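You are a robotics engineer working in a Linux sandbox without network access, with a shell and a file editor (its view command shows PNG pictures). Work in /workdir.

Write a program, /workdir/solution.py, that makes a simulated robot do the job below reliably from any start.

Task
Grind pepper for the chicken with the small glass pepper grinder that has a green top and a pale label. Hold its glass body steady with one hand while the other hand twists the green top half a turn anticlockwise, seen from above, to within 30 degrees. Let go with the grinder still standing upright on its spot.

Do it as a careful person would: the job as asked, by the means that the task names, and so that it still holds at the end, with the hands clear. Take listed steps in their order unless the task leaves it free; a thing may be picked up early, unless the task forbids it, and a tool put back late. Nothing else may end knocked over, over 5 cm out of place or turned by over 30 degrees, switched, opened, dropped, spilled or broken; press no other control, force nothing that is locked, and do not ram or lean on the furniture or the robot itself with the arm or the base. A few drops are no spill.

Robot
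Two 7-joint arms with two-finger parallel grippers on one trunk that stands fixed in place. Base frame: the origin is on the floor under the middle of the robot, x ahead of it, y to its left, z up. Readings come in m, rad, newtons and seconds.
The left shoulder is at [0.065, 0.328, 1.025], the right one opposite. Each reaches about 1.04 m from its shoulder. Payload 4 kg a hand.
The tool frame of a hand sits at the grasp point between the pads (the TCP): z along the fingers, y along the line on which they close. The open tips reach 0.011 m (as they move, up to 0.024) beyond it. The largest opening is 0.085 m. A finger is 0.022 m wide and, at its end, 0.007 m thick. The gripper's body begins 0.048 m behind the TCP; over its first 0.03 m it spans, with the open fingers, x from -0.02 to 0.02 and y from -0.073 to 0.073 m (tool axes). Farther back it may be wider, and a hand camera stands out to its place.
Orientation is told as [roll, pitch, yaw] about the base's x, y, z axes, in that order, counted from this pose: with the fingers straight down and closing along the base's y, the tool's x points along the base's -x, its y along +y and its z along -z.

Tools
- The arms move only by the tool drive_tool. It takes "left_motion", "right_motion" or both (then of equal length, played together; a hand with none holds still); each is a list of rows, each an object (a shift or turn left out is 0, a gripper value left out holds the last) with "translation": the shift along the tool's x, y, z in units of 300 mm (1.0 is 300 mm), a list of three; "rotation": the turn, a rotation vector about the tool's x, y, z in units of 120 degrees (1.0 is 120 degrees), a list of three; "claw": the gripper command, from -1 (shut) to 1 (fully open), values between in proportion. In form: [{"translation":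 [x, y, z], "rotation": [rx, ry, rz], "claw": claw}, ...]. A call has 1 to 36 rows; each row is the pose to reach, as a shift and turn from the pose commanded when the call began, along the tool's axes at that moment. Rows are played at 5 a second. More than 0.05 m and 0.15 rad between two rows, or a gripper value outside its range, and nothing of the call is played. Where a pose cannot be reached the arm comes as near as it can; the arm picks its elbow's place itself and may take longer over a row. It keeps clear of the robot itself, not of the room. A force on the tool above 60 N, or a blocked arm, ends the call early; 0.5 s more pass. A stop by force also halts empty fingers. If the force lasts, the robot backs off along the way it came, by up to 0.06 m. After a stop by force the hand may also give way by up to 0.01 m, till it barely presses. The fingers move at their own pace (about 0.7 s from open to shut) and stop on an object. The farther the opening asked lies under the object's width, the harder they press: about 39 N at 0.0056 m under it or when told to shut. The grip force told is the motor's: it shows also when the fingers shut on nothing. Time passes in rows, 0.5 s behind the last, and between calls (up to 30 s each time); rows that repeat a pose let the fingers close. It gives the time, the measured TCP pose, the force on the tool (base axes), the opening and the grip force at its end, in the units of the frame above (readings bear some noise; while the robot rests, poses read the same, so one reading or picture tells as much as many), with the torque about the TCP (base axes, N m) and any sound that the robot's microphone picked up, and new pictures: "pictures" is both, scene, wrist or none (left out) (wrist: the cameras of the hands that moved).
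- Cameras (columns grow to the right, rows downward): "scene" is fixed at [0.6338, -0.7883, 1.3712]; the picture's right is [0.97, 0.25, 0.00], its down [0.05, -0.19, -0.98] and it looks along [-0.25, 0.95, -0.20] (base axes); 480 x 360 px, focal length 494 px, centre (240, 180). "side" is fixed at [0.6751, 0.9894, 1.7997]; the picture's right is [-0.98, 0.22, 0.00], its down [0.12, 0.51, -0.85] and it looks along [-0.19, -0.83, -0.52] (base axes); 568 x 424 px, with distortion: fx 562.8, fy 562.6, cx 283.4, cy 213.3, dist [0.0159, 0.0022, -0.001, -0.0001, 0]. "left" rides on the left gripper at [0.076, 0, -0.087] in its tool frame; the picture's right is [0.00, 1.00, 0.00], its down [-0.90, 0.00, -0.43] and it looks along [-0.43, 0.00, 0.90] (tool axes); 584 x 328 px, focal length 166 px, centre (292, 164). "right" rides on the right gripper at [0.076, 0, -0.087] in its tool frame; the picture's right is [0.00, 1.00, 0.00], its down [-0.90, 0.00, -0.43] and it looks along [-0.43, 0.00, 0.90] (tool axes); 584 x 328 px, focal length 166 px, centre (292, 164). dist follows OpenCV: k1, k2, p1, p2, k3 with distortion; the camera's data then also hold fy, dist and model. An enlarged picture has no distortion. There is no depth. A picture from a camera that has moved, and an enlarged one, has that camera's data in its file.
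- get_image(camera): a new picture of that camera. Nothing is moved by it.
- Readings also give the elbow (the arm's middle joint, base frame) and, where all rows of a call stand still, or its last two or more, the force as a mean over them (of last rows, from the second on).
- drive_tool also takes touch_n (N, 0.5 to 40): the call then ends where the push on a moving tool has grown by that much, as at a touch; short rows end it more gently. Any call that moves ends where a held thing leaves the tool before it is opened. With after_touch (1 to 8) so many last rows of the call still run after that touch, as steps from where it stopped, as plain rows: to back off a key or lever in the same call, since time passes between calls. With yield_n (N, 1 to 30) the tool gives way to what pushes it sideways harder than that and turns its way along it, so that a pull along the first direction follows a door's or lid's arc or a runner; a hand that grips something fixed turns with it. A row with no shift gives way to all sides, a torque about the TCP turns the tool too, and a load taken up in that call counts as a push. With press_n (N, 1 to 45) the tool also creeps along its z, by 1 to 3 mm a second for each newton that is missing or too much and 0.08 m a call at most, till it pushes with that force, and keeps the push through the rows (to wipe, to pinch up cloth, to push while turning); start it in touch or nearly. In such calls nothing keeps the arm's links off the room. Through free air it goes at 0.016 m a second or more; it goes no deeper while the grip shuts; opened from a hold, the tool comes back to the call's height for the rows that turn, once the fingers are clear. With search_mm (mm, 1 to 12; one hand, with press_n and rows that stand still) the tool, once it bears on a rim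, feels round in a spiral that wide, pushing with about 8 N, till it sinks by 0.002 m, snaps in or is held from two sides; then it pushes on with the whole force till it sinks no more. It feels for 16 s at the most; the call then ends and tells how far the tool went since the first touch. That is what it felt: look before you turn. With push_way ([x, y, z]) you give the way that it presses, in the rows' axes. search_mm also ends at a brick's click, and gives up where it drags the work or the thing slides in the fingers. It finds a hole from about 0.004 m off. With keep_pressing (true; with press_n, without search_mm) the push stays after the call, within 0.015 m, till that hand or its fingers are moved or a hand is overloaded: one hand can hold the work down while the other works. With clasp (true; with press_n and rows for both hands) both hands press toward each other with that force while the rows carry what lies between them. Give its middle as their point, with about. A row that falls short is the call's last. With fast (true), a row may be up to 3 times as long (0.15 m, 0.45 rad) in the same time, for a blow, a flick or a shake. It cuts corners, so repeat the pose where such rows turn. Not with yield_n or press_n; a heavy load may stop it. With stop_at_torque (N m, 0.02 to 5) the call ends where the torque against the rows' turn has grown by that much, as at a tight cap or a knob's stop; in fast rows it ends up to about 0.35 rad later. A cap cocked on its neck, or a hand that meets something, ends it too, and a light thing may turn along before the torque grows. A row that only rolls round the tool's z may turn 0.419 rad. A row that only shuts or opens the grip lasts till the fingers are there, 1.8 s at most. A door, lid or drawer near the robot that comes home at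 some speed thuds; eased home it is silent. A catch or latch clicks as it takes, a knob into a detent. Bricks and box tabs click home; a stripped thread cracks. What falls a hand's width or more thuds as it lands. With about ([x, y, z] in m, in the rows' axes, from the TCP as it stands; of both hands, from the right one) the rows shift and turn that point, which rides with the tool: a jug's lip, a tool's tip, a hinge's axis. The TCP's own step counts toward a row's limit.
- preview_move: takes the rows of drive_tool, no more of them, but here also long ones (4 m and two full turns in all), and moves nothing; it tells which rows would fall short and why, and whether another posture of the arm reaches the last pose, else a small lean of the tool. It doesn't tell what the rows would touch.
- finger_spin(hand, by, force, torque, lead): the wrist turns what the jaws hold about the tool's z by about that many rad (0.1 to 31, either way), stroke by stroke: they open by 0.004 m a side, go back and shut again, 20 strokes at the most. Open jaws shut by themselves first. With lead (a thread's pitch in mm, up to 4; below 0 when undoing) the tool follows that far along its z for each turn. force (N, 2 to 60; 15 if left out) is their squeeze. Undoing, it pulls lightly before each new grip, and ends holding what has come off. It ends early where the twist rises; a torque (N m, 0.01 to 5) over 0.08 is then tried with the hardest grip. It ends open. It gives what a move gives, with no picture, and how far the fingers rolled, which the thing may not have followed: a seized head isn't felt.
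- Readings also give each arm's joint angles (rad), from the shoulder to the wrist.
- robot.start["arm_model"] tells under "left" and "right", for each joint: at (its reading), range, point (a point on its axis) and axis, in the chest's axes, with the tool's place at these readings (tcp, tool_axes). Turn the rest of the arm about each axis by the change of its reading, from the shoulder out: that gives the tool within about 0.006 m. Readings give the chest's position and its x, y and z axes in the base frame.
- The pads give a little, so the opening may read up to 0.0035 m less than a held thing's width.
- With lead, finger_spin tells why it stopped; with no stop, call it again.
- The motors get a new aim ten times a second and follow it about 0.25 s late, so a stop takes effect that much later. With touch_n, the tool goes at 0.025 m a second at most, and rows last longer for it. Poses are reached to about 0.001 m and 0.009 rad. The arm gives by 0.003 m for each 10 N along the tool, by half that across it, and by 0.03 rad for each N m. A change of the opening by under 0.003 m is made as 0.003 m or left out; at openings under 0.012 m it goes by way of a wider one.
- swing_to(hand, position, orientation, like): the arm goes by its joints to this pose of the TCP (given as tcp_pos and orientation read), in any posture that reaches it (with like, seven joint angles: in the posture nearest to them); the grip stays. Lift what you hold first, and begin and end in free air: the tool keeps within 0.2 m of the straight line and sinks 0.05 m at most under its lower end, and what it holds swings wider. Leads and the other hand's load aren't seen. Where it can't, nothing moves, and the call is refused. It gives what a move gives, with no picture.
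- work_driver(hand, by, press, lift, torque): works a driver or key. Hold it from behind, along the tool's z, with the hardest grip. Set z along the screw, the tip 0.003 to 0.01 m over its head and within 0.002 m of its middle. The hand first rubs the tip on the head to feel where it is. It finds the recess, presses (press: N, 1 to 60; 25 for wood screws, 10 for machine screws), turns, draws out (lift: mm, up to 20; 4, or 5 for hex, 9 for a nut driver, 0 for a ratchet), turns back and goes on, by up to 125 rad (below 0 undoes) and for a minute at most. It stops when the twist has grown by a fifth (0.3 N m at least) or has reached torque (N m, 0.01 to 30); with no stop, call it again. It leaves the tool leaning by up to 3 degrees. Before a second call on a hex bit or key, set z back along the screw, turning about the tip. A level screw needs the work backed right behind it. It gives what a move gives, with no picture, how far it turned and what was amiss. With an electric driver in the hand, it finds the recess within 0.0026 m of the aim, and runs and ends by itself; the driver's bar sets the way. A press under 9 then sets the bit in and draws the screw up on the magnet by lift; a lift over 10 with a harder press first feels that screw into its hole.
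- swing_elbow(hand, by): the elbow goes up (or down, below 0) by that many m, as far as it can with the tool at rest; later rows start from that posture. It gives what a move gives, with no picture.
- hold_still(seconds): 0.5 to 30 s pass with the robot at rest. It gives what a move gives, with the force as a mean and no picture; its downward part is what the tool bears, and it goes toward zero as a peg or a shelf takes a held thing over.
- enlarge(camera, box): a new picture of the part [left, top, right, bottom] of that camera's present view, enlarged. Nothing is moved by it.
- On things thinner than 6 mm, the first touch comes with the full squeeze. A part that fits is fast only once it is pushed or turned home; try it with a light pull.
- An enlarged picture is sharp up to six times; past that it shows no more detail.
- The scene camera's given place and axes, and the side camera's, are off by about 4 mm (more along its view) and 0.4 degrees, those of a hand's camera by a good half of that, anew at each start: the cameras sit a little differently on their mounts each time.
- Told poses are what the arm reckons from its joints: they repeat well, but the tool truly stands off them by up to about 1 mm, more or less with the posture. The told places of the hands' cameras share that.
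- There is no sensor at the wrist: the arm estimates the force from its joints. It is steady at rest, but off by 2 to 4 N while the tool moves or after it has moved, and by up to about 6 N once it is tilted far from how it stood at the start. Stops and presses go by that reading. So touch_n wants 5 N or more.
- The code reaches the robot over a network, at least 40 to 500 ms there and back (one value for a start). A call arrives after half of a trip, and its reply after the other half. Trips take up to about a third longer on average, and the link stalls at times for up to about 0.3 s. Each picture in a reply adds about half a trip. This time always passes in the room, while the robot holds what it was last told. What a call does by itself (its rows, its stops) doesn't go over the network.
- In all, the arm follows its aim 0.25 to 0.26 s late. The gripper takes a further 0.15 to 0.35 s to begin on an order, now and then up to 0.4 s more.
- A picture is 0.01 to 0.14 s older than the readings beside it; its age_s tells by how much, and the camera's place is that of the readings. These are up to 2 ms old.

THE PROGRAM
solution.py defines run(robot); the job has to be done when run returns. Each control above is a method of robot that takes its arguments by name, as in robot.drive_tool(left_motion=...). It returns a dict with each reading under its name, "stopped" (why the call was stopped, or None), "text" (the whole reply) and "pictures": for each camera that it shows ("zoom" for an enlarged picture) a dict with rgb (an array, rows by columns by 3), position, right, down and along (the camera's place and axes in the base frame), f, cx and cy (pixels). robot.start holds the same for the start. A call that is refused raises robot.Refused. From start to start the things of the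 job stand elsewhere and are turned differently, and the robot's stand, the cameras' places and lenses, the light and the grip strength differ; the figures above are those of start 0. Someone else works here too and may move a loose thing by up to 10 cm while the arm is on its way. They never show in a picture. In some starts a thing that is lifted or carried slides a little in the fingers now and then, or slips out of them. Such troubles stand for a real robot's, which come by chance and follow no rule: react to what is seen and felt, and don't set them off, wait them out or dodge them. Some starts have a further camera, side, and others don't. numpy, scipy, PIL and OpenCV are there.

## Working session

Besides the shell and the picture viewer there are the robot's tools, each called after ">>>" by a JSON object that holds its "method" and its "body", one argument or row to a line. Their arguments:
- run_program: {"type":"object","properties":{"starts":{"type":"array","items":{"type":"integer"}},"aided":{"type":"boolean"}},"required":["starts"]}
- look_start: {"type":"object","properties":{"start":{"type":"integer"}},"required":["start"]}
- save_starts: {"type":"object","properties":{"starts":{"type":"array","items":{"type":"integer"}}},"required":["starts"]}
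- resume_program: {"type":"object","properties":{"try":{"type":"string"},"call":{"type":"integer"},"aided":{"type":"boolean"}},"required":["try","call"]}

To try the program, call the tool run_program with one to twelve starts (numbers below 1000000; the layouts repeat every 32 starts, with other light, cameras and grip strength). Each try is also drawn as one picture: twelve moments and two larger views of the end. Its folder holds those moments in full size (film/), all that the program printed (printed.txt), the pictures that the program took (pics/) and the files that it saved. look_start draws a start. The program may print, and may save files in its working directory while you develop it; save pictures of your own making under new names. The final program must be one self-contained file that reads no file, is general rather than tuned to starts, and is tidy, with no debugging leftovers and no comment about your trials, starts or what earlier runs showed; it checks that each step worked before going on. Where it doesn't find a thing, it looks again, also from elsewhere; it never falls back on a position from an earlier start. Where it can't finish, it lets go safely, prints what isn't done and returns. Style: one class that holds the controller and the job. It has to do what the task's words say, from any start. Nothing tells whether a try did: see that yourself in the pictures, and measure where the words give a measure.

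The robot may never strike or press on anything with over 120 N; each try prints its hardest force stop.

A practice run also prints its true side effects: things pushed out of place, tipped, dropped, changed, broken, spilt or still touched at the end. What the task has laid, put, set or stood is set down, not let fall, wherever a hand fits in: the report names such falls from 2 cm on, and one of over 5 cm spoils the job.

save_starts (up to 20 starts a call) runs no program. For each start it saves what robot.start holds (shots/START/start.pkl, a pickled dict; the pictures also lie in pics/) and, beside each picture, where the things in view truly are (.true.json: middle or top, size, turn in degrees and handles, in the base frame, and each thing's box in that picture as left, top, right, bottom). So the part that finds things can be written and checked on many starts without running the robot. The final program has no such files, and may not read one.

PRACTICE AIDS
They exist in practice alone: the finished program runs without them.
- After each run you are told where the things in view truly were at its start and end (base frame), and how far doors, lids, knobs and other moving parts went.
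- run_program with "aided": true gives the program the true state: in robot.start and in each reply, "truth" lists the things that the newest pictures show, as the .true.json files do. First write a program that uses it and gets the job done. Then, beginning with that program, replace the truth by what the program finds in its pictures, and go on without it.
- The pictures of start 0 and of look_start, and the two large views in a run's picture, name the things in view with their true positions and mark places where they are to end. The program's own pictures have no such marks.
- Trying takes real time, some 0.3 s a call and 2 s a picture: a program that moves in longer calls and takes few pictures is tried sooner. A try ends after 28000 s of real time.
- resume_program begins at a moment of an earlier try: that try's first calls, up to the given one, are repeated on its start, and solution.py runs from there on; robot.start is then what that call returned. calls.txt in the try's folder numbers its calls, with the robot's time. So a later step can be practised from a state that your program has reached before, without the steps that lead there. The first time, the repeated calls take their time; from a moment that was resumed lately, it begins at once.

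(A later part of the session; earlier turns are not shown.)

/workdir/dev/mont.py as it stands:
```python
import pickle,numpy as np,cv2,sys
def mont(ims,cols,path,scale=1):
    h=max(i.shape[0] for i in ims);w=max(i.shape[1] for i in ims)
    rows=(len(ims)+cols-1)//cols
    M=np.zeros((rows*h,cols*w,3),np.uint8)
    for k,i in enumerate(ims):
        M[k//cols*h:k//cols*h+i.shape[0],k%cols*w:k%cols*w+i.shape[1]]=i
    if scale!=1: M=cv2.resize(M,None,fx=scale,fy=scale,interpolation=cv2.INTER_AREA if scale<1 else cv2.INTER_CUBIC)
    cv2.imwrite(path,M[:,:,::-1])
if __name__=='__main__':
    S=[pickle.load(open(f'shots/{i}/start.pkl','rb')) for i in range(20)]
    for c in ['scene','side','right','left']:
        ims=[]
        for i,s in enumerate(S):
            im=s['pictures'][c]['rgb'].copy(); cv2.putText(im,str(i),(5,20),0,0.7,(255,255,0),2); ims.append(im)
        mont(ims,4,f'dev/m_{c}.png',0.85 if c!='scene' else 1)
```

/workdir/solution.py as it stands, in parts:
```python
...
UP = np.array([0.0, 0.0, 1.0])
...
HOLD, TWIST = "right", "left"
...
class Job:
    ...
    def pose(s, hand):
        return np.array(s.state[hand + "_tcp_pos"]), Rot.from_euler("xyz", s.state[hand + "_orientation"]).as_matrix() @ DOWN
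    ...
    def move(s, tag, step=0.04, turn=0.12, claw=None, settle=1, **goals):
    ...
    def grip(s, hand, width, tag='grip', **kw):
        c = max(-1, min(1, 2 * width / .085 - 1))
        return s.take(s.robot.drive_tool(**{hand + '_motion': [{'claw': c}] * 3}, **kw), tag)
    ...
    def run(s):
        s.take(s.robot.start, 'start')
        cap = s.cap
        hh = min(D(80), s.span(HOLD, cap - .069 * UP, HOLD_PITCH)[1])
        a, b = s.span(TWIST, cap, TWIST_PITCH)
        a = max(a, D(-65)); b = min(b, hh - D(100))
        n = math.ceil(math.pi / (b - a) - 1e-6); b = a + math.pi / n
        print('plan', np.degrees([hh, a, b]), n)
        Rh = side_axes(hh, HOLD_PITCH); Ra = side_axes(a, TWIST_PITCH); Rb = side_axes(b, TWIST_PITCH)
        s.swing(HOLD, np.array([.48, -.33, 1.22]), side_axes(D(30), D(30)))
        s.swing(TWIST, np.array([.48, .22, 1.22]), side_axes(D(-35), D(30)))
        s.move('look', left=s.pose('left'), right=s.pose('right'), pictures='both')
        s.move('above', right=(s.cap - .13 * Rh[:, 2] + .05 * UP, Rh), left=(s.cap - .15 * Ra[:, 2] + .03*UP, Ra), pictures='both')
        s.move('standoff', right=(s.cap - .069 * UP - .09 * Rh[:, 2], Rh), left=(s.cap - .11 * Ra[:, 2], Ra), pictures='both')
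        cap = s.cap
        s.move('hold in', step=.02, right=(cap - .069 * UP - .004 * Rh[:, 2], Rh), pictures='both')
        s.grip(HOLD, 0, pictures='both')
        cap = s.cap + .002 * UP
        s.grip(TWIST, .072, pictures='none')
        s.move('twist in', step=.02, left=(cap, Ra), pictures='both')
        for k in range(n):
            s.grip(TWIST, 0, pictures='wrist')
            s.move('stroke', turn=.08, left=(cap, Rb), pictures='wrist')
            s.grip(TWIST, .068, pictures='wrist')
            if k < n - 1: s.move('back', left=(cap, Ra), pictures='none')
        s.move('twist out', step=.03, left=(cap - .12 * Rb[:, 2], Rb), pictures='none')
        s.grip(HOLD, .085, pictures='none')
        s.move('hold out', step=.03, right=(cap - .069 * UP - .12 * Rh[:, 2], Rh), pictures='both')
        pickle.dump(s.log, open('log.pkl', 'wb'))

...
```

View /workdir/runs/003_start0/film.png

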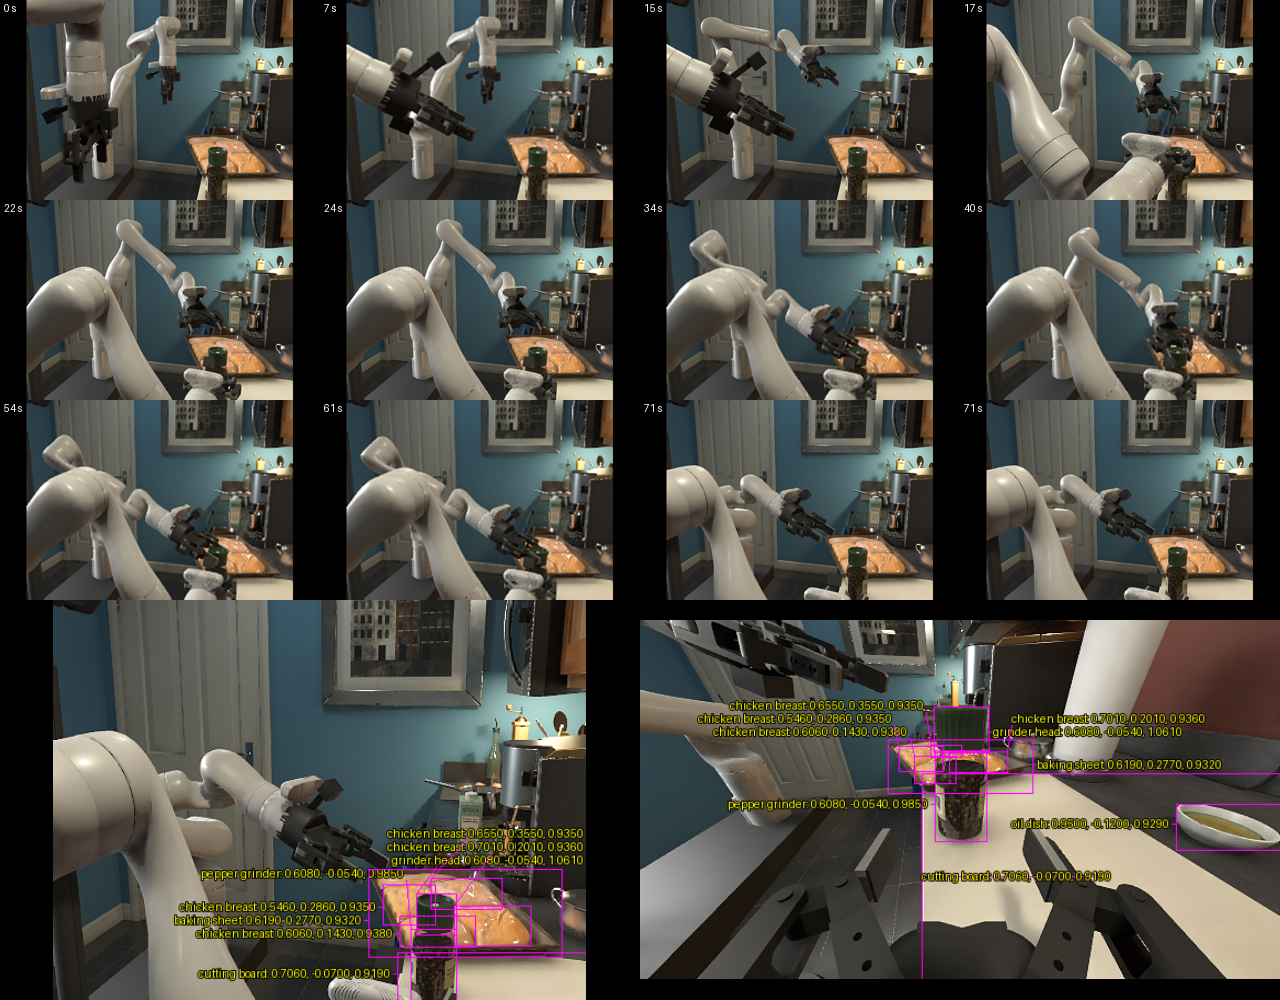

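```bash
cd /workdir; cat > dev/showlog.py <<'E'
import pickle,sys,cv2
from mont import mont
L=pickle.load(open(sys.argv[1]+'/log.pkl','rb'))
ims=[]
for tag,r in L[1:int(sys.argv[2])]:
    print(tag,list(r['pictures']))
    for c in ('left','right'):
        if c in r['pictures']:
            im=r['pictures'][c]['rgb'].copy(); cv2.putText(im,tag+' '+c,(5,20),0,0.6,(255,255,0),1); ims.append(im)
mont(ims,3,'dev/log.png')
E
python3 dev/showlog.py runs/003_start0 10
```

```text
look ['scene', 'right', 'left']
above ['scene', 'right', 'left']
standoff ['scene', 'right', 'left']
hold in ['scene', 'right']
grip ['scene', 'right']
twist in ['scene', 'left']
grip ['left']
stroke ['left']
grip ['left']
```

View /workdir/dev/log.png

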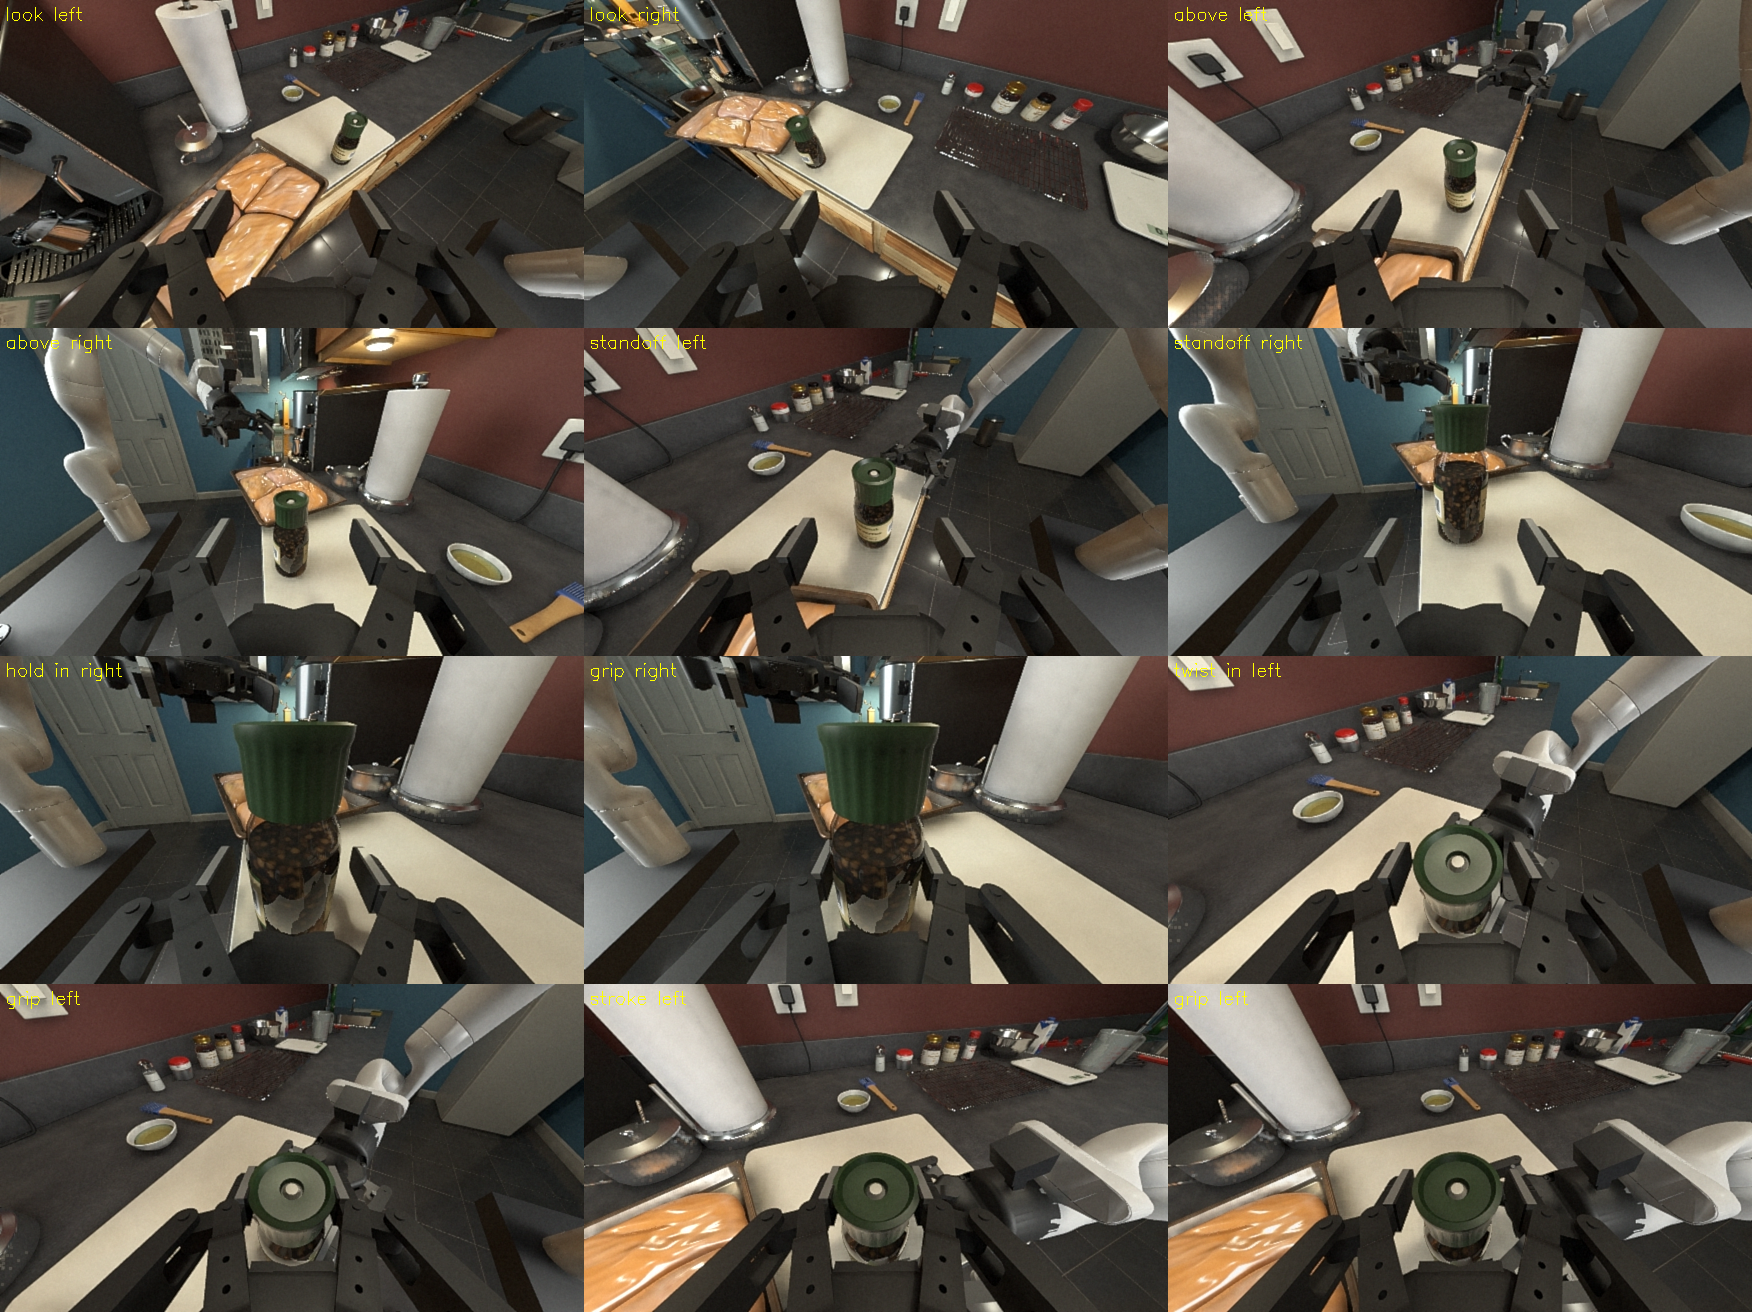

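```bash
cd /workdir; python3 - <<'E'
s=open('solution.py').read()
s=s.replace("""        cap = s.cap
        s.move('hold in'""","""        rng=np.random.default_rng(int(s.robot.start['pictures']['scene']['position'][0]*1e4))
        def err():
            a=rng.uniform(0,6.28); e=np.array([.0035*np.cos(a),.0035*np.sin(a),rng.uniform(-.003,.003)]); print('INJECT',e.round(4)); return e
        cap = s.cap+err()
        s.move('hold in'""").replace("cap = s.cap + .002 * UP","cap = s.cap + .002 * UP+err()")
s=s.replace("s.move('back', left=(cap, Ra), pictures='none')","s.move('back', left=(cap, Ra), right=s.pose('right'), pictures='wrist') if k==0 else s.move('back', left=(cap, Ra), pictures='none')")
s=s.replace("s.grip(TWIST, 0, pictures='wrist')","s.grip(TWIST, 0, pictures='wrist' if k==0 else 'none')").replace("left=(cap, Rb), pictures='wrist')","left=(cap, Rb), pictures='none')").replace("s.grip(TWIST, .068, pictures='wrist')","s.grip(TWIST, .068, pictures='wrist' if k in (0,n-1) else 'none')")
s=s.replace("s.move('twist out', step=.03, left=(cap - .12 * Rb[:, 2], Rb), pictures='none')","s.move('twist out', step=.03, left=(cap - .12 * Rb[:, 2], Rb), pictures='wrist')")
open('solution.py','w').write(s)
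E
```

```text
(no output)
```

>>> {"method": "run_program", "body": {
  "starts": [1,3,5,6,7,8,11,12,13,17,18,19],
  "aided": true
}}

```text
start 1: the program ran to its end; ended at 81 s after 27 calls; force stops 0; side effects: none; picture: runs/004_start1/film.png
truly, at the start (base frame, m): pepper grinder middle [0.545, -0.138, 0.985], turned -73.0 degrees; grinder head middle [0.545, -0.138, 1.061], turned to -0.0 degrees (shut 0.0, open 360.0); chicken breast middle [0.492, 0.367, 0.929]; chicken breast middle [0.496, 0.236, 0.935]; baking sheet middle [0.569, 0.226, 0.932], turned -72.0 degrees; chicken breast middle [0.605, 0.305, 0.935]; brown dish middle [0.564, 0.514, 0.928], turned -90.0 degrees; chicken breast middle [0.556, 0.093, 0.938]; hot water knob middle [0.729, 0.402, 1.173], turned to 0.0 degrees (shut 0.0, open 90.0); carton cap middle [0.612, 0.619, 1.088], turned -90.0 degrees; chicken breast middle [0.651, 0.151, 0.936]; steel milk jug middle [0.702, 0.484, 0.998], turned -85.0 degrees; stock carton middle [0.612, 0.619, 1.002], turned -90.0 degrees; cutting board middle [0.655, -0.12, 0.919], turned -90.0 degrees; drip grid middle [0.717, 0.501, 0.955], turned -90.0 degrees; drip tray middle [0.717, 0.501, 0.934], turned -90.0 degrees
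truly, at the end (base frame, m): pepper grinder middle [0.547, -0.139, 0.985], turned -74.0 degrees; grinder head middle [0.547, -0.139, 1.061], turned to 177.2 degrees (shut 0.0, open 360.0); cutting board middle [0.656, -0.12, 0.919], turned -90.0 degrees; chicken breast middle [0.556, 0.093, 0.938]; chicken breast middle [0.651, 0.151, 0.936]; mixing drawer middle [0.715, -0.072, 0.743], slid to 0.0 (shut 0.0, open 0.42); chicken breast middle [0.496, 0.236, 0.935]; baking sheet middle [0.569, 0.227, 0.932], turned -73.0 degrees; oil dish middle [0.9, -0.17, 0.929], turned -90.0 degrees; basting brush middle [0.95, -0.255, 0.92], turned 6.0 degrees
truly, parts that move: grinder head turns from 0 (shut) to 360 (open) degrees: -0 at the start, -0.4 to 177.2 on the way, 177.2 at the end; hot water knob turns from 0 (shut) to 90 (open) degrees: 0 at the start, 0 to 0 on the way, 0 at the end; mixing drawer slides from 0 (shut) to 420 (open) mm: 0 at the start, 0 to 0 on the way, 0 at the end
1] T [0.27, 0.05, -0.37] w 0.0517 38.7 q [1.337, 1.229, 1.747, 1.922, -2.409, 1.754, 1.597] el [0.1651, -0.0552, 1.1599]
    right [0.5469, -0.1407, 0.9907] F [-2.7, 1.6, 5.9] T [-0.44, -0.19, 0.11] w 0.0601 38.7 q [-0.344, 0.874, -0.122, 1.855, -1.424, 1.466, 2.719] el [0.3619, -0.444, 1.295]
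stroke stop None t 73.6
    left [0.5445, -0.1367, 1.0609] F [2.9, 3.8, 0.9] T [0.09, 0.11, -0.61] w 0.0517 38.7 q [1.841, 1.34, 1.852, 1.895, -1.972, 0.705, 0.749] el [-0.0369, -0.07, 1.1151]
    right [0.5467, -0.1405, 0.9907] F [-3.4, 1.6, 5.9] T [-0.21, -0.48, 0.08] w 0.0601 39.5 q [-0.344, 0.876, -0.124, 1.854, -1.424, 1.466, 2.721] el [0.3619, -0.444, 1.295]
    err left [-0.3 -0.1  0.8] [-0.005  0.001 -0.002]
grip stop None t 75.2
    left [0.5434, -0.1371, 1.0598] F [-0.1, 1.3, 0.2] T [0.21, 0.01, -0.25] w 0.0685 0.1 q [1.843, 1.342, 1.85, 1.895, -1.972, 0.703, 0.747] el [-0.038, -0.07, 1.1142]
    right [0.5472, -0.1404, 0.9908] F [-1.3, 2.0, 5.5] T [-0.33, -0.02, 0.03] w 0.0601 38.4 q [-0.342, 0.873, -0.122, 1.854, -1.424, 1.463, 2.71] el [0.3612, -0.4431, 1.2959]
    truth [0.548, -0.138, 0.985] -74.0 1 [0.548, -0.137, 1.062] 177.2
twist out stop None t 77.7
    left [0.4388, -0.0981, 1.101] F [1.3, 0.1, 0.0] T [0.24, -0.01, -0.26] w 0.0685 0.0 q [1.923, 1.588, 2.367, 2.082, -1.794, 1.206, 0.536] el [-0.07, -0.0702, 1.0129]
    right [0.5473, -0.1404, 0.9908] F [-1.0, 2.1, 5.6] T [-0.31, -0.02, 0.01] w 0.0601 38.6 q [-0.342, 0.873, -0.122, 1.854, -1.424, 1.463, 2.71] el [0.3612, -0.4431, 1.2959]
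    truth [0.548, -0.138, 0.985] -74.0 1 [0.548, -0.137, 1.062] 177.2
    err left [-0.  -0.1 -0.2] [-0.    -0.    -0.002]
grip stop None t 79.4
    left [0.4391, -0.0982, 1.101] F [1.4, 0.0, -0.1] T [0.23, -0.01, -0.26] w 0.0685 0.1 q [1.923, 1.588, 2.367, 2.08, -1.792, 1.206, 0.536] el [-0.07, -0.0702, 1.0129]
    right [0.5475, -0.1406, 0.9902] F [0.6, 1.6, 1.8] T [-0.43, -0.01, 0.22] w 0.0853 0.0 q [-0.342, 0.874, -0.122, 1.854, -1.424, 1.463, 2.712] el [0.362, -0.4429, 1.2961]
hold out stop None t 81.0
    left [0.4391, -0.0983, 1.1011] F [0.1, 0.6, 0.1] T [0.22, 0.03, -0.25] w 0.0685 0.0 q [1.923, 1.588, 2.367, 2.08, -1.792, 1.206, 0.536] el [-0.07, -0.0702, 1.0129]
    right [0.5237, -0.2542, 1.0006] F [1.5, -0.7, 1.7] T [-0.32, -0.04, 0.44] w 0.0853 0.0 q [-0.531, 0.862, -0.031, 1.784, -1.23, 1.644, 2.669] el [0.3331, -0.4961, 1.2989]
    truth [0.547, -0.139, 0.985] -74.0 0 [0.547, -0.139, 1.061] 177.2
    err right [-0.3  0.3  1.1] [-0.002 -0.002 -0.002]

start 3: the program ran to its end; ended at 75 s after 27 calls; force stops 0; side effects: none; picture: runs/004_start3/film.png
truly, at the start (base frame, m): pepper grinder middle [0.749, -0.171, 0.985], turned 114.0 degrees; grinder head middle [0.749, -0.171, 1.061], turned to -0.0 degrees (shut 0.0, open 360.0); chicken breast middle [0.596, 0.286, 0.935]; chicken breast middle [0.592, 0.417, 0.929]; baking sheet middle [0.669, 0.276, 0.932], turned -72.0 degrees; chicken breast middle [0.705, 0.355, 0.935]; chicken breast middle [0.656, 0.143, 0.938]; brown dish middle [0.664, 0.564, 0.928], turned -90.0 degrees; chicken breast middle [0.751, 0.201, 0.936]
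truly, at the end (base frame, m): pepper grinder middle [0.746, -0.17, 0.985], turned 116.0 degrees; grinder head middle [0.746, -0.17, 1.061], turned to 179.7 degrees (shut 0.0, open 360.0); cutting board middle [0.756, -0.07, 0.919], turned -90.0 degrees; chicken breast middle [0.656, 0.143, 0.938]; oil dish middle [1.0, -0.12, 0.929], turned -90.0 degrees; basting brush middle [1.05, -0.205, 0.92], turned 6.0 degrees; cooling rack middle [1.005, -0.54, 0.923], turned -90.0 degrees; chicken breast middle [0.751, 0.201, 0.936]; cutlery drawer middle [0.815, -0.58, 0.743], slid to 0.0 (shut 0.0, open 0.42); baking sheet middle [0.669, 0.277, 0.932], turned -73.0 degrees
truly, parts that move: grinder head turns from 0 (shut) to 360 (open) degrees: -0 at the start, -0.1 to 179.7 on the way, 179.7 at the end; hot water knob turns from 0 (shut) to 90 (open) degrees: 0 at the start, 0 to 0 on the way, 0 at the end; cutlery drawer slides from 0 (shut) to 420 (open) mm: 0 at the start, 0 to 0 on the way, 0 at the end
647] F [1.4, -0.1, -0.8] T [-0.21, -0.23, 0.44] w 0.0512 31.8 q [0.487, 0.874, 0.192, 1.11, -1.632, 0.768, 1.791] el [0.3479, 0.1831, 1.2937]
    right [0.7448, -0.174, 0.9932] F [-2.9, 0.3, -2.6] T [0.33, -0.02, -0.5] w 0.0608 31.9 q [-0.293, 1.176, -0.15, 0.997, -1.372, 1.504, 2.159] el [0.4299, -0.447, 1.187]
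stroke stop None t 69.0
    left [0.7473, -0.171, 1.0647] F [3.0, 0.0, 0.3] T [0.1, 0.06, 0.28] w 0.0512 31.3 q [1.161, 0.895, 0.801, 1.295, -2.731, 0.024, 2.094] el [0.199, 0.0291, 1.2841]
    right [0.7445, -0.1744, 0.9932] F [-3.9, -0.7, -0.9] T [0.41, 0.03, -0.11] w 0.0608 31.5 q [-0.295, 1.182, -0.154, 0.991, -1.372, 1.51, 2.162] el [0.431, -0.448, 1.1849]
    err left [ 1.2  1.5 -0.3] [-0.002 -0.002 -0.001]
grip stop None t 70.5
    left [0.7451, -0.1733, 1.0651] F [-1.1, -1.1, -0.4] T [0.02, -0.02, 0.39] w 0.068 0.0 q [1.168, 0.897, 0.806, 1.293, -2.733, 0.019, 2.093] el [0.1972, 0.028, 1.2841]
    right [0.7454, -0.1739, 0.9935] F [-1.7, 0.3, -2.3] T [0.36, 0.19, -0.35] w 0.0608 31.2 q [-0.291, 1.176, -0.15, 0.995, -1.37, 1.503, 2.157] el [0.4301, -0.447, 1.1871]
    truth [0.746, -0.17, 0.985] 116.0 1 [0.746, -0.169, 1.062] 179.7
twist out stop None t 72.1
    left [0.6411, -0.1331, 1.1065] F [-2.8, -1.6, 0.4] T [0.11, 0.12, 0.47] w 0.068 0.0 q [1.497, 0.73, 1.07, 1.649, -2.688, 0.094, 2.033] el [0.0899, 0.0469, 1.3349]
    right [0.7454, -0.1738, 0.9935] F [-1.6, 0.4, -1.9] T [0.31, 0.13, -0.33] w 0.0608 32.3 q [-0.291, 1.176, -0.15, 0.995, -1.37, 1.503, 2.157] el [0.4301, -0.447, 1.1871]
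    truth [0.746, -0.17, 0.985] 116.0 1 [0.746, -0.169, 1.062] 179.7
    err left [1.  0.8 0.5] [-0.002 -0.002 -0.001]
grip stop None t 73.7
    left [0.6412, -0.1334, 1.1063] F [-2.8, -1.7, 0.5] T [0.12, 0.14, 0.48] w 0.068 0.0 q [1.497, 0.731, 1.068, 1.649, -2.688, 0.093, 2.033] el [0.0899, 0.0461, 1.334]
    right [0.7453, -0.1739, 0.9931] F [0.7, 1.9, -2.4] T [0.06, 0.09, -0.14] w 0.0851 0.0 q [-0.293, 1.176, -0.15, 0.995, -1.37, 1.503, 2.159] el [0.4301, -0.447, 1.1871]
hold out stop None t 75.3
    left [0.6411, -0.1335, 1.1064] F [-2.3, -1.9, 0.3] T [0.11, 0.14, 0.48] w 0.068 0.2 q [1.497, 0.731, 1.068, 1.649, -2.688, 0.093, 2.033] el [0.0899, 0.0461, 1.334]
    right [0.7256, -0.2902, 1.004] F [0.5, 2.2, -3.5] T [0.37, 0.17, -0.24] w 0.0851 0.0 q [-0.456, 1.201, -0.131, 0.876, -1.283, 1.681, 2.084] el [0.4101, -0.5079, 1.177]
    truth [0.746, -0.17, 0.985] 116.0 0 [0.746, -0.17, 1.061] 179.7
    err right [ 0.3  0.2 -0.3] [-0.007  0.002  0.001]

start 5: the program ran to its end; ended at 77 s after 27 calls; force stops 0; side effects: none; picture: runs/004_start5/film.png
truly, at the start (base frame, m): pepper grinder middle [0.546, 0.011, 0.985], turned -45.0 degrees; grinder head middle [0.546, 0.011, 1.061], turned to -0.0 degrees (shut 0.0, open 360.0); chicken breast middle [0.496, 0.336, 0.935]; chicken breast middle [0.492, 0.467, 0.929]; baking sheet middle [0.569, 0.326, 0.932], turned -72.0 degrees; chicken breast middle [0.556, 0.193, 0.938]; chicken breast middle [0.605, 0.405, 0.935]; chicken breast middle [0.651, 0.251, 0.936]; hot water knob middle [0.729, 0.502, 1.173], turned to 0.0 degrees (shut 0.0, open 90.0); brown dish middle [0.564, 0.614, 0.928], turned -90.0 degrees; steel milk jug middle [0.702, 0.584, 0.998], turned -85.0 degrees
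truly, at the end (base frame, m): pepper grinder middle [0.545, 0.011, 0.985], turned -44.0 degrees; grinder head middle [0.545, 0.011, 1.061], turned to 178.3 degrees (shut 0.0, open 360.0); cutting board middle [0.655, -0.02, 0.919], turned -90.0 degrees; chicken breast middle [0.556, 0.193, 0.938]; chicken breast middle [0.651, 0.251, 0.936]; chicken breast middle [0.496, 0.336, 0.935]; mixing drawer middle [0.715, 0.028, 0.743], slid to 0.0 (shut 0.0, open 0.42); baking sheet middle [0.569, 0.327, 0.932], turned -73.0 degrees; oil dish middle [0.9, -0.07, 0.929], turned -90.0 degrees; chicken breast middle [0.605, 0.405, 0.935]; basting brush middle [0.95, -0.155, 0.92], turned 6.0 degrees
truly, parts that move: grinder head turns from 0 (shut) to 360 (open) degrees: -0 at the start, -0 to 178.4 on the way, 178.3 at the end; hot water knob turns from 0 (shut) to 90 (open) degrees: 0 at the start, 0 to 0 on the way, 0 at the end; mixing drawer slides from 0 (shut) to 420 (open) mm: 0 at the start, 0 to 0 on the way, 0 at the end
rip stop None t 67.0
    left [0.5472, 0.0084, 1.066] F [4.8, 0.8, 1.3] T [0.32, 0.02, -0.59] w 0.0512 21.2 q [0.717, 0.482, 0.768, 2.053, -1.855, 1.258, 2.313] el [0.214, 0.205, 1.396]
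    right [0.5439, 0.0026, 0.9938] F [-0.1, -0.4, 1.4] T [0.21, 0.0, 0.09] w 0.0608 20.8 q [-0.103, 0.862, -0.244, 1.911, -1.7, 1.251, 2.793] el [0.376, -0.3681, 1.2999]
stroke stop None t 69.8
    left [0.5471, 0.01, 1.0662] F [4.8, 2.5, 6.8] T [0.72, 0.73, -0.38] w 0.0512 20.7 q [1.721, 0.559, 1.286, 2.243, -3.002, 0.478, 2.471] el [0.036, 0.103, 1.378]
    right [0.5431, 0.0025, 0.9938] F [-2.7, -1.7, 0.2] T [0.38, -0.21, 0.46] w 0.0608 20.5 q [-0.105, 0.866, -0.246, 1.909, -1.696, 1.257, 2.796] el [0.377, -0.369, 1.2992]
    err left [0.1 1.9 0.9] [0.002 0.001 0.005]
grip stop None t 71.4
    left [0.5466, 0.0074, 1.0651] F [1.8, 0.9, 3.1] T [0.67, 0.44, -0.24] w 0.068 0.1 q [1.716, 0.56, 1.279, 2.244, -2.995, 0.487, 2.47] el [0.0369, 0.102, 1.378]
    right [0.5439, 0.0028, 0.9939] F [0.0, -0.4, 1.2] T [0.07, 0.02, 0.09] w 0.0608 20.8 q [-0.103, 0.86, -0.244, 1.911, -1.7, 1.251, 2.793] el [0.3759, -0.368, 1.2999]
    truth [0.546, 0.011, 0.985] -44.0 0 [0.546, 0.011, 1.061] 178.3
twist out stop None t 73.2
    left [0.441, 0.0469, 1.1061] F [2.9, -0.9, 1.9] T [0.66, 0.34, -0.29] w 0.068 0.1 q [2.377, 0.595, 1.946, 2.431, -2.642, 0.351, 2.14] el [-0.1038, 0.153, 1.37]
    right [0.5437, 0.0029, 0.9939] F [-0.4, 0.2, 1.1] T [0.0, 0.0, 0.08] w 0.0608 20.7 q [-0.103, 0.86, -0.246, 1.911, -1.7, 1.251, 2.793] el [0.3759, -0.368, 1.2999]
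    truth [0.545, 0.011, 0.985] -44.0 0 [0.545, 0.011, 1.061] 178.3
    err left [ 0.   0.2 -0.2] [-0.002 -0.002  0.003]
grip stop None t 75.0
    left [0.4409, 0.0468, 1.106] F [2.9, -0.9, 1.8] T [0.66, 0.32, -0.29] w 0.068 0.2 q [2.377, 0.595, 1.946, 2.431, -2.642, 0.351, 2.14] el [-0.1038, 0.153, 1.37]
    right [0.5437, 0.0029, 0.9939] F [-0.7, 0.4, 0.9] T [-0.03, 0.01, 0.07] w 0.0852 0.0 q [-0.103, 0.86, -0.246, 1.911, -1.7, 1.251, 2.793] el [0.3759, -0.368, 1.2999]
hold out stop None t 76.7
    left [0.441, 0.0468, 1.106] F [2.6, -0.2, 2.3] T [0.68, 0.35, -0.29] w 0.068 0.0 q [2.377, 0.595, 1.946, 2.433, -2.641, 0.353, 2.14] el [-0.1038, 0.153, 1.37]
    right [0.5262, -0.1095, 1.0053] F [-0.2, -0.2, 0.9] T [-0.03, 0.0, 0.09] w 0.0852 0.0 q [-0.314, 0.813, -0.162, 1.95, -1.475, 1.408, 2.747] el [0.348, -0.4289, 1.3149]
    truth [0.545, 0.011, 0.985] -44.0 0 [0.545, 0.011, 1.061] 178.3
    err right [0.  0.3 0.6] [ 0.001 -0.001 -0.001]

start 6: the program ran to its end; ended at 88 s after 35 calls; force stops 0; side effects: none; picture: runs/004_start6/film.png
truly, at the start (base frame, m): pepper grinder middle [0.868, -0.11, 0.985], turned -17.0 degrees; grinder head middle [0.868, -0.11, 1.061], turned to -0.0 degrees (shut 0.0, open 360.0); chicken breast middle [0.596, 0.286, 0.935]; chicken breast middle [0.592, 0.417, 0.929]; baking sheet middle [0.669, 0.276, 0.932], turned -72.0 degrees; chicken breast middle [0.705, 0.355, 0.935]; chicken breast middle [0.656, 0.143, 0.938]; brown dish middle [0.664, 0.564, 0.928], turned -90.0 degrees; chicken breast middle [0.751, 0.201, 0.936]
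truly, at the end (base frame, m): pepper grinder middle [0.872, -0.11, 0.985], turned -19.0 degrees; grinder head middle [0.872, -0.11, 1.061], turned to 178.0 degrees (shut 0.0, open 360.0); cutting board middle [0.755, -0.07, 0.919], turned -90.0 degrees; oil dish middle [1.0, -0.12, 0.929], turned -90.0 degrees; basting brush middle [1.05, -0.205, 0.92], turned 6.0 degrees; chicken breast middle [0.656, 0.143, 0.938]; chicken breast middle [0.751, 0.201, 0.936]; paper towel roll middle [1.007, 0.148, 1.088], turned -60.0 degrees; mixing drawer middle [0.815, -0.022, 0.743], slid to 0.0 (shut 0.0, open 0.42); paper towel holder middle [1.007, 0.148, 1.089], turned -72.0 degrees; sugar bowl lid middle [0.936, 0.27, 0.981], turned 10.0 degrees; cooling rack middle [1.005, -0.54, 0.923], turned -90.0 degrees; baking sheet middle [0.669, 0.277, 0.932], turned -73.0 degrees; steel sugar bowl middle [0.925, 0.282, 0.945], turned 136.0 degrees; salt shaker middle [1.22, -0.28, 0.958], turned -90.0 degrees; chicken breast middle [0.596, 0.286, 0.935]
truly, parts that move: grinder head turns from 0 (shut) to 360 (open) degrees: -0 at the start, -0.2 to 178 on the way, 178 at the end; hot water knob turns from 0 (shut) to 90 (open) degrees: 0 at the start, 0 to 0 on the way, 0 at the end; mixing drawer slides from 0 (shut) to 420 (open) mm: 0 at the start, 0 to 0 on the way, 0 at the end; dial turns from 0 (shut) to 355 (open) degrees: 0 at the start, 0 to 0 on the way, 0 at the end
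 T [-1.2, -0.56, -0.35] w 0.0516 40.9 q [0.246, 1.218, -0.002, 0.37, -1.141, 0.929, 1.314] el [0.444, 0.2391, 1.1702]
    right [0.8693, -0.1172, 0.9893] F [-3.5, 5.0, -2.3] T [0.53, -0.18, -0.8] w 0.0608 40.4 q [-0.152, 1.361, -0.176, 0.559, -1.424, 1.265, 1.908] el [0.4658, -0.3981, 1.1139]
stroke stop None t 80.5
    left [0.8699, -0.1071, 1.0607] F [-0.7, 4.0, -5.3] T [-1.15, -0.48, -0.89] w 0.0516 40.7 q [0.38, 0.939, -0.138, 0.99, -1.457, 0.105, 1.609] el [0.3769, 0.2091, 1.2741]
    right [0.87, -0.1163, 0.9904] F [0.0, 7.6, -2.5] T [0.77, -0.24, -0.47] w 0.0608 40.6 q [-0.15, 1.36, -0.178, 0.559, -1.426, 1.264, 1.904] el [0.466, -0.397, 1.1139]
    err left [-0.3 -0.1  0.2] [-0.005  0.003 -0.003]
grip stop None t 82.3
    left [0.87, -0.1071, 1.0615] F [-1.0, 4.3, -3.8] T [-0.75, -0.82, -0.67] w 0.068 0.0 q [0.387, 0.937, -0.127, 0.99, -1.449, 0.105, 1.599] el [0.376, 0.2069, 1.2749]
    right [0.8698, -0.1162, 0.9893] F [-2.1, 8.1, -2.2] T [0.41, -0.12, -0.76] w 0.0608 40.7 q [-0.15, 1.361, -0.176, 0.559, -1.424, 1.264, 1.906] el [0.466, -0.397, 1.1139]
    truth [0.872, -0.109, 0.985] -19.0 0 [0.872, -0.109, 1.061] 178.0
twist out stop None t 84.5
    left [0.7775, -0.0423, 1.1014] F [-0.3, 3.4, -4.0] T [-0.83, -0.7, -0.63] w 0.068 0.1 q [-0.082, 0.826, -0.918, 1.438, -0.918, -0.288, 1.489] el [0.364, 0.363, 1.3141]
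    right [0.8696, -0.1165, 0.9894] F [-2.4, 6.6, -1.8] T [0.26, -0.04, -0.66] w 0.0608 40.8 q [-0.15, 1.36, -0.176, 0.559, -1.422, 1.264, 1.902] el [0.466, -0.397, 1.1139]
    truth [0.872, -0.11, 0.985] -19.0 1 [0.872, -0.109, 1.061] 178.0
    err left [-0.3  0.1 -0.1] [ 0.004 -0.    -0.002]
grip stop None t 86.4
    left [0.7776, -0.0423, 1.1014] F [-0.3, 3.4, -3.9] T [-0.83, -0.71, -0.62] w 0.068 0.1 q [-0.08, 0.826, -0.918, 1.436, -0.92, -0.286, 1.489] el [0.364, 0.363, 1.3141]
    right [0.8696, -0.1166, 0.9893] F [-2.0, 6.7, -1.9] T [0.22, -0.04, -0.67] w 0.0853 0.1 q [-0.15, 1.36, -0.176, 0.559, -1.422, 1.264, 1.902] el [0.466, -0.397, 1.1139]
hold out stop None t 88.0
    left [0.7777, -0.0421, 1.1013] F [-0.7, 3.8, -4.0] T [-0.78, -0.81, -0.68] w 0.068 0.1 q [-0.082, 0.824, -0.916, 1.436, -0.92, -0.286, 1.489] el [0.364, 0.363, 1.3141]
    right [0.8291, -0.2194, 0.9998] F [-2.0, 7.1, -1.4] T [0.17, -0.02, -0.7] w 0.0853 0.0 q [-0.321, 1.276, -0.187, 0.726, -1.377, 1.395, 1.984] el [0.44, -0.4619, 1.148]
    truth [0.872, -0.11, 0.985] -19.0 0 [0.872, -0.11, 1.061] 178.0
    err right [-0.1  0.1 -0. ] [ 0.     0.001 -0.   ]

start 7: the program ran to its end; ended at 82 s after 27 calls; force stops 0; side effects: none; picture: runs/004_start7/film.png
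truly, at the start (base frame, m): pepper grinder middle [0.77, -0.234, 0.985], turned 25.0 degrees; grinder head middle [0.77, -0.234, 1.061], turned to -0.0 degrees (shut 0.0, open 360.0); chicken breast middle [0.496, 0.286, 0.935]; chicken breast middle [0.492, 0.417, 0.929]; baking sheet middle [0.569, 0.276, 0.932], turned -72.0 degrees; chicken breast middle [0.605, 0.355, 0.935]; chicken breast middle [0.556, 0.143, 0.938]; brown dish middle [0.564, 0.564, 0.928], turned -90.0 degrees; chicken breast middle [0.651, 0.201, 0.936]; hot water knob middle [0.729, 0.452, 1.173], turned to 0.0 degrees (shut 0.0, open 90.0); carton cap middle [0.612, 0.669, 1.088], turned -90.0 degrees; steel milk jug middle [0.702, 0.534, 0.998], turned -85.0 degrees; stock carton middle [0.612, 0.669, 1.002], turned -90.0 degrees; cutting board middle [0.655, -0.07, 0.919], turned -90.0 degrees; drip grid middle [0.717, 0.551, 0.955], turned -90.0 degrees
truly, at the end (base frame, m): pepper grinder middle [0.767, -0.235, 0.985], turned 27.0 degrees; grinder head middle [0.767, -0.235, 1.061], turned to 178.4 degrees (shut 0.0, open 360.0); cutting board middle [0.655, -0.07, 0.919], turned -90.0 degrees; cooling rack middle [0.905, -0.54, 0.923], turned -90.0 degrees; basting brush middle [0.95, -0.205, 0.92], turned 6.0 degrees; oil dish middle [0.9, -0.12, 0.929], turned -90.0 degrees; cutlery drawer middle [0.715, -0.58, 0.743], slid to 0.0 (shut 0.0, open 0.42); dial middle [1.12, -0.38, 0.962], turned to 0.0 degrees (shut 0.0, open 355.0); kitchen timer middle [1.12, -0.38, 0.931], turned -80.0 degrees; salt shaker middle [1.12, -0.28, 0.958], turned -90.0 degrees; chicken breast middle [0.556, 0.143, 0.938]; lid middle [1.12, -0.5, 1.006], turned -100.0 degrees; honey jar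 middle [1.12, -0.5, 0.962], turned -100.0 degrees; paper towel roll middle [0.907, 0.148, 1.088], turned -60.0 degrees; chicken breast middle [0.651, 0.201, 0.936]; paper towel holder middle [0.907, 0.148, 1.089], turned -72.0 degrees
truly, parts that move: grinder head turns from 0 (shut) to 360 (open) degrees: -0 at the start, -0 to 178.4 on the way, 178.4 at the end; hot water knob turns from 0 (shut) to 90 (open) degrees: 0 at the start, 0 to 0 on the way, 0 at the end; dial turns from 0 (shut) to 355 (open) degrees: 0 at the start, 0 to 0 on the way, 0 at the end; cutlery drawer slides from 0 (shut) to 420 (open) mm: 0 at the start, 0 to 0 on the way, 0 at the end; counter light switch turns from -7 (shut) to 7 (open) degrees: 7 at the start, 7 to 7 on the way, 7 at the end
.0] T [-0.23, 0.18, -0.32] w 0.0515 28.5 q [0.424, 1.023, -0.131, 0.798, -1.183, 0.6, 1.487] el [0.3889, 0.187, 1.2452]
    right [0.7702, -0.2352, 0.9931] F [8.1, -0.1, 1.1] T [-0.07, 0.26, -0.29] w 0.0608 28.4 q [-0.347, 1.286, -0.126, 0.716, -1.34, 1.616, 1.986] el [0.438, -0.473, 1.143]
stroke stop None t 74.4
    left [0.772, -0.2327, 1.0623] F [-5.7, -1.5, 2.0] T [-0.01, 0.58, -0.29] w 0.0515 28.5 q [0.613, 1.005, -0.524, 0.941, -1.339, -0.667, 1.562] el [0.3531, 0.132, 1.2531]
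    right [0.7701, -0.2352, 0.993] F [8.0, -1.8, -0.3] T [0.41, 0.04, -0.08] w 0.0608 29.2 q [-0.347, 1.292, -0.129, 0.71, -1.342, 1.621, 1.991] el [0.438, -0.473, 1.1418]
    err left [ 0.5 -0.   0.1] [-0.002  0.007  0.003]
grip stop None t 77.1
    left [0.7707, -0.233, 1.0623] F [3.6, -0.1, -0.4] T [0.31, 0.39, -0.3] w 0.0685 0.1 q [0.614, 1.002, -0.522, 0.949, -1.328, -0.667, 1.55] el [0.3519, 0.1321, 1.2538]
    right [0.7677, -0.235, 0.9932] F [1.6, -4.3, 0.1] T [0.12, -0.22, -0.03] w 0.0608 28.8 q [-0.349, 1.281, -0.126, 0.728, -1.337, 1.618, 2.009] el [0.4369, -0.4731, 1.146]
    truth [0.768, -0.233, 0.986] 27.0 2 [0.769, -0.231, 1.062] 178.4
twist out stop None t 78.8
    left [0.6726, -0.1902, 1.0998] F [1.1, -1.3, -1.5] T [0.33, 0.27, -0.03] w 0.0685 0.1 q [0.618, 0.745, -0.515, 1.36, -1.258, -0.785, 1.304] el [0.2939, 0.1711, 1.3358]
    right [0.7676, -0.2348, 0.9932] F [0.8, -4.8, 0.4] T [0.15, -0.21, -0.01] w 0.0608 28.9 q [-0.349, 1.281, -0.127, 0.728, -1.337, 1.618, 2.007] el [0.4369, -0.4731, 1.146]
    truth [0.768, -0.233, 0.986] 27.0 2 [0.769, -0.231, 1.062] 178.4
    err left [ 7.1  3.9 -3.5] [ 0.01  -0.004  0.015]
grip stop None t 80.5
    left [0.6727, -0.1904, 1.0995] F [1.0, -1.3, -1.5] T [0.34, 0.26, -0.02] w 0.0685 0.1 q [0.62, 0.745, -0.517, 1.36, -1.26, -0.785, 1.306] el [0.2939, 0.1711, 1.3358]
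    right [0.7674, -0.2346, 0.9927] F [0.8, -1.8, -2.8] T [0.1, -0.19, 0.03] w 0.0853 0.0 q [-0.349, 1.281, -0.127, 0.73, -1.337, 1.618, 2.009] el [0.4369, -0.4731, 1.146]
hold out stop None t 82.2
    left [0.6726, -0.1903, 1.0997] F [0.9, -1.3, -1.7] T [0.3, 0.24, 0.05] w 0.0685 0.0 q [0.618, 0.745, -0.515, 1.36, -1.26, -0.785, 1.306] el [0.2939, 0.1711, 1.3358]
    right [0.7506, -0.3515, 1.0015] F [-1.3, -3.5, -2.6] T [0.11, -0.09, -0.2] w 0.0853 0.2 q [-0.499, 1.382, -0.131, 0.456, -1.295, 1.808, 1.861] el [0.42, -0.532, 1.1041]
    truth [0.767, -0.235, 0.985] 27.0 0 [0.767, -0.235, 1.061] 178.4
    err right [-0.1 -1.  -0.1] [-0.002  0.001  0.004]

start 8: the program ran to its end; ended at 80 s after 27 calls; force stops 0; side effects: none; picture: runs/004_start8/film.png
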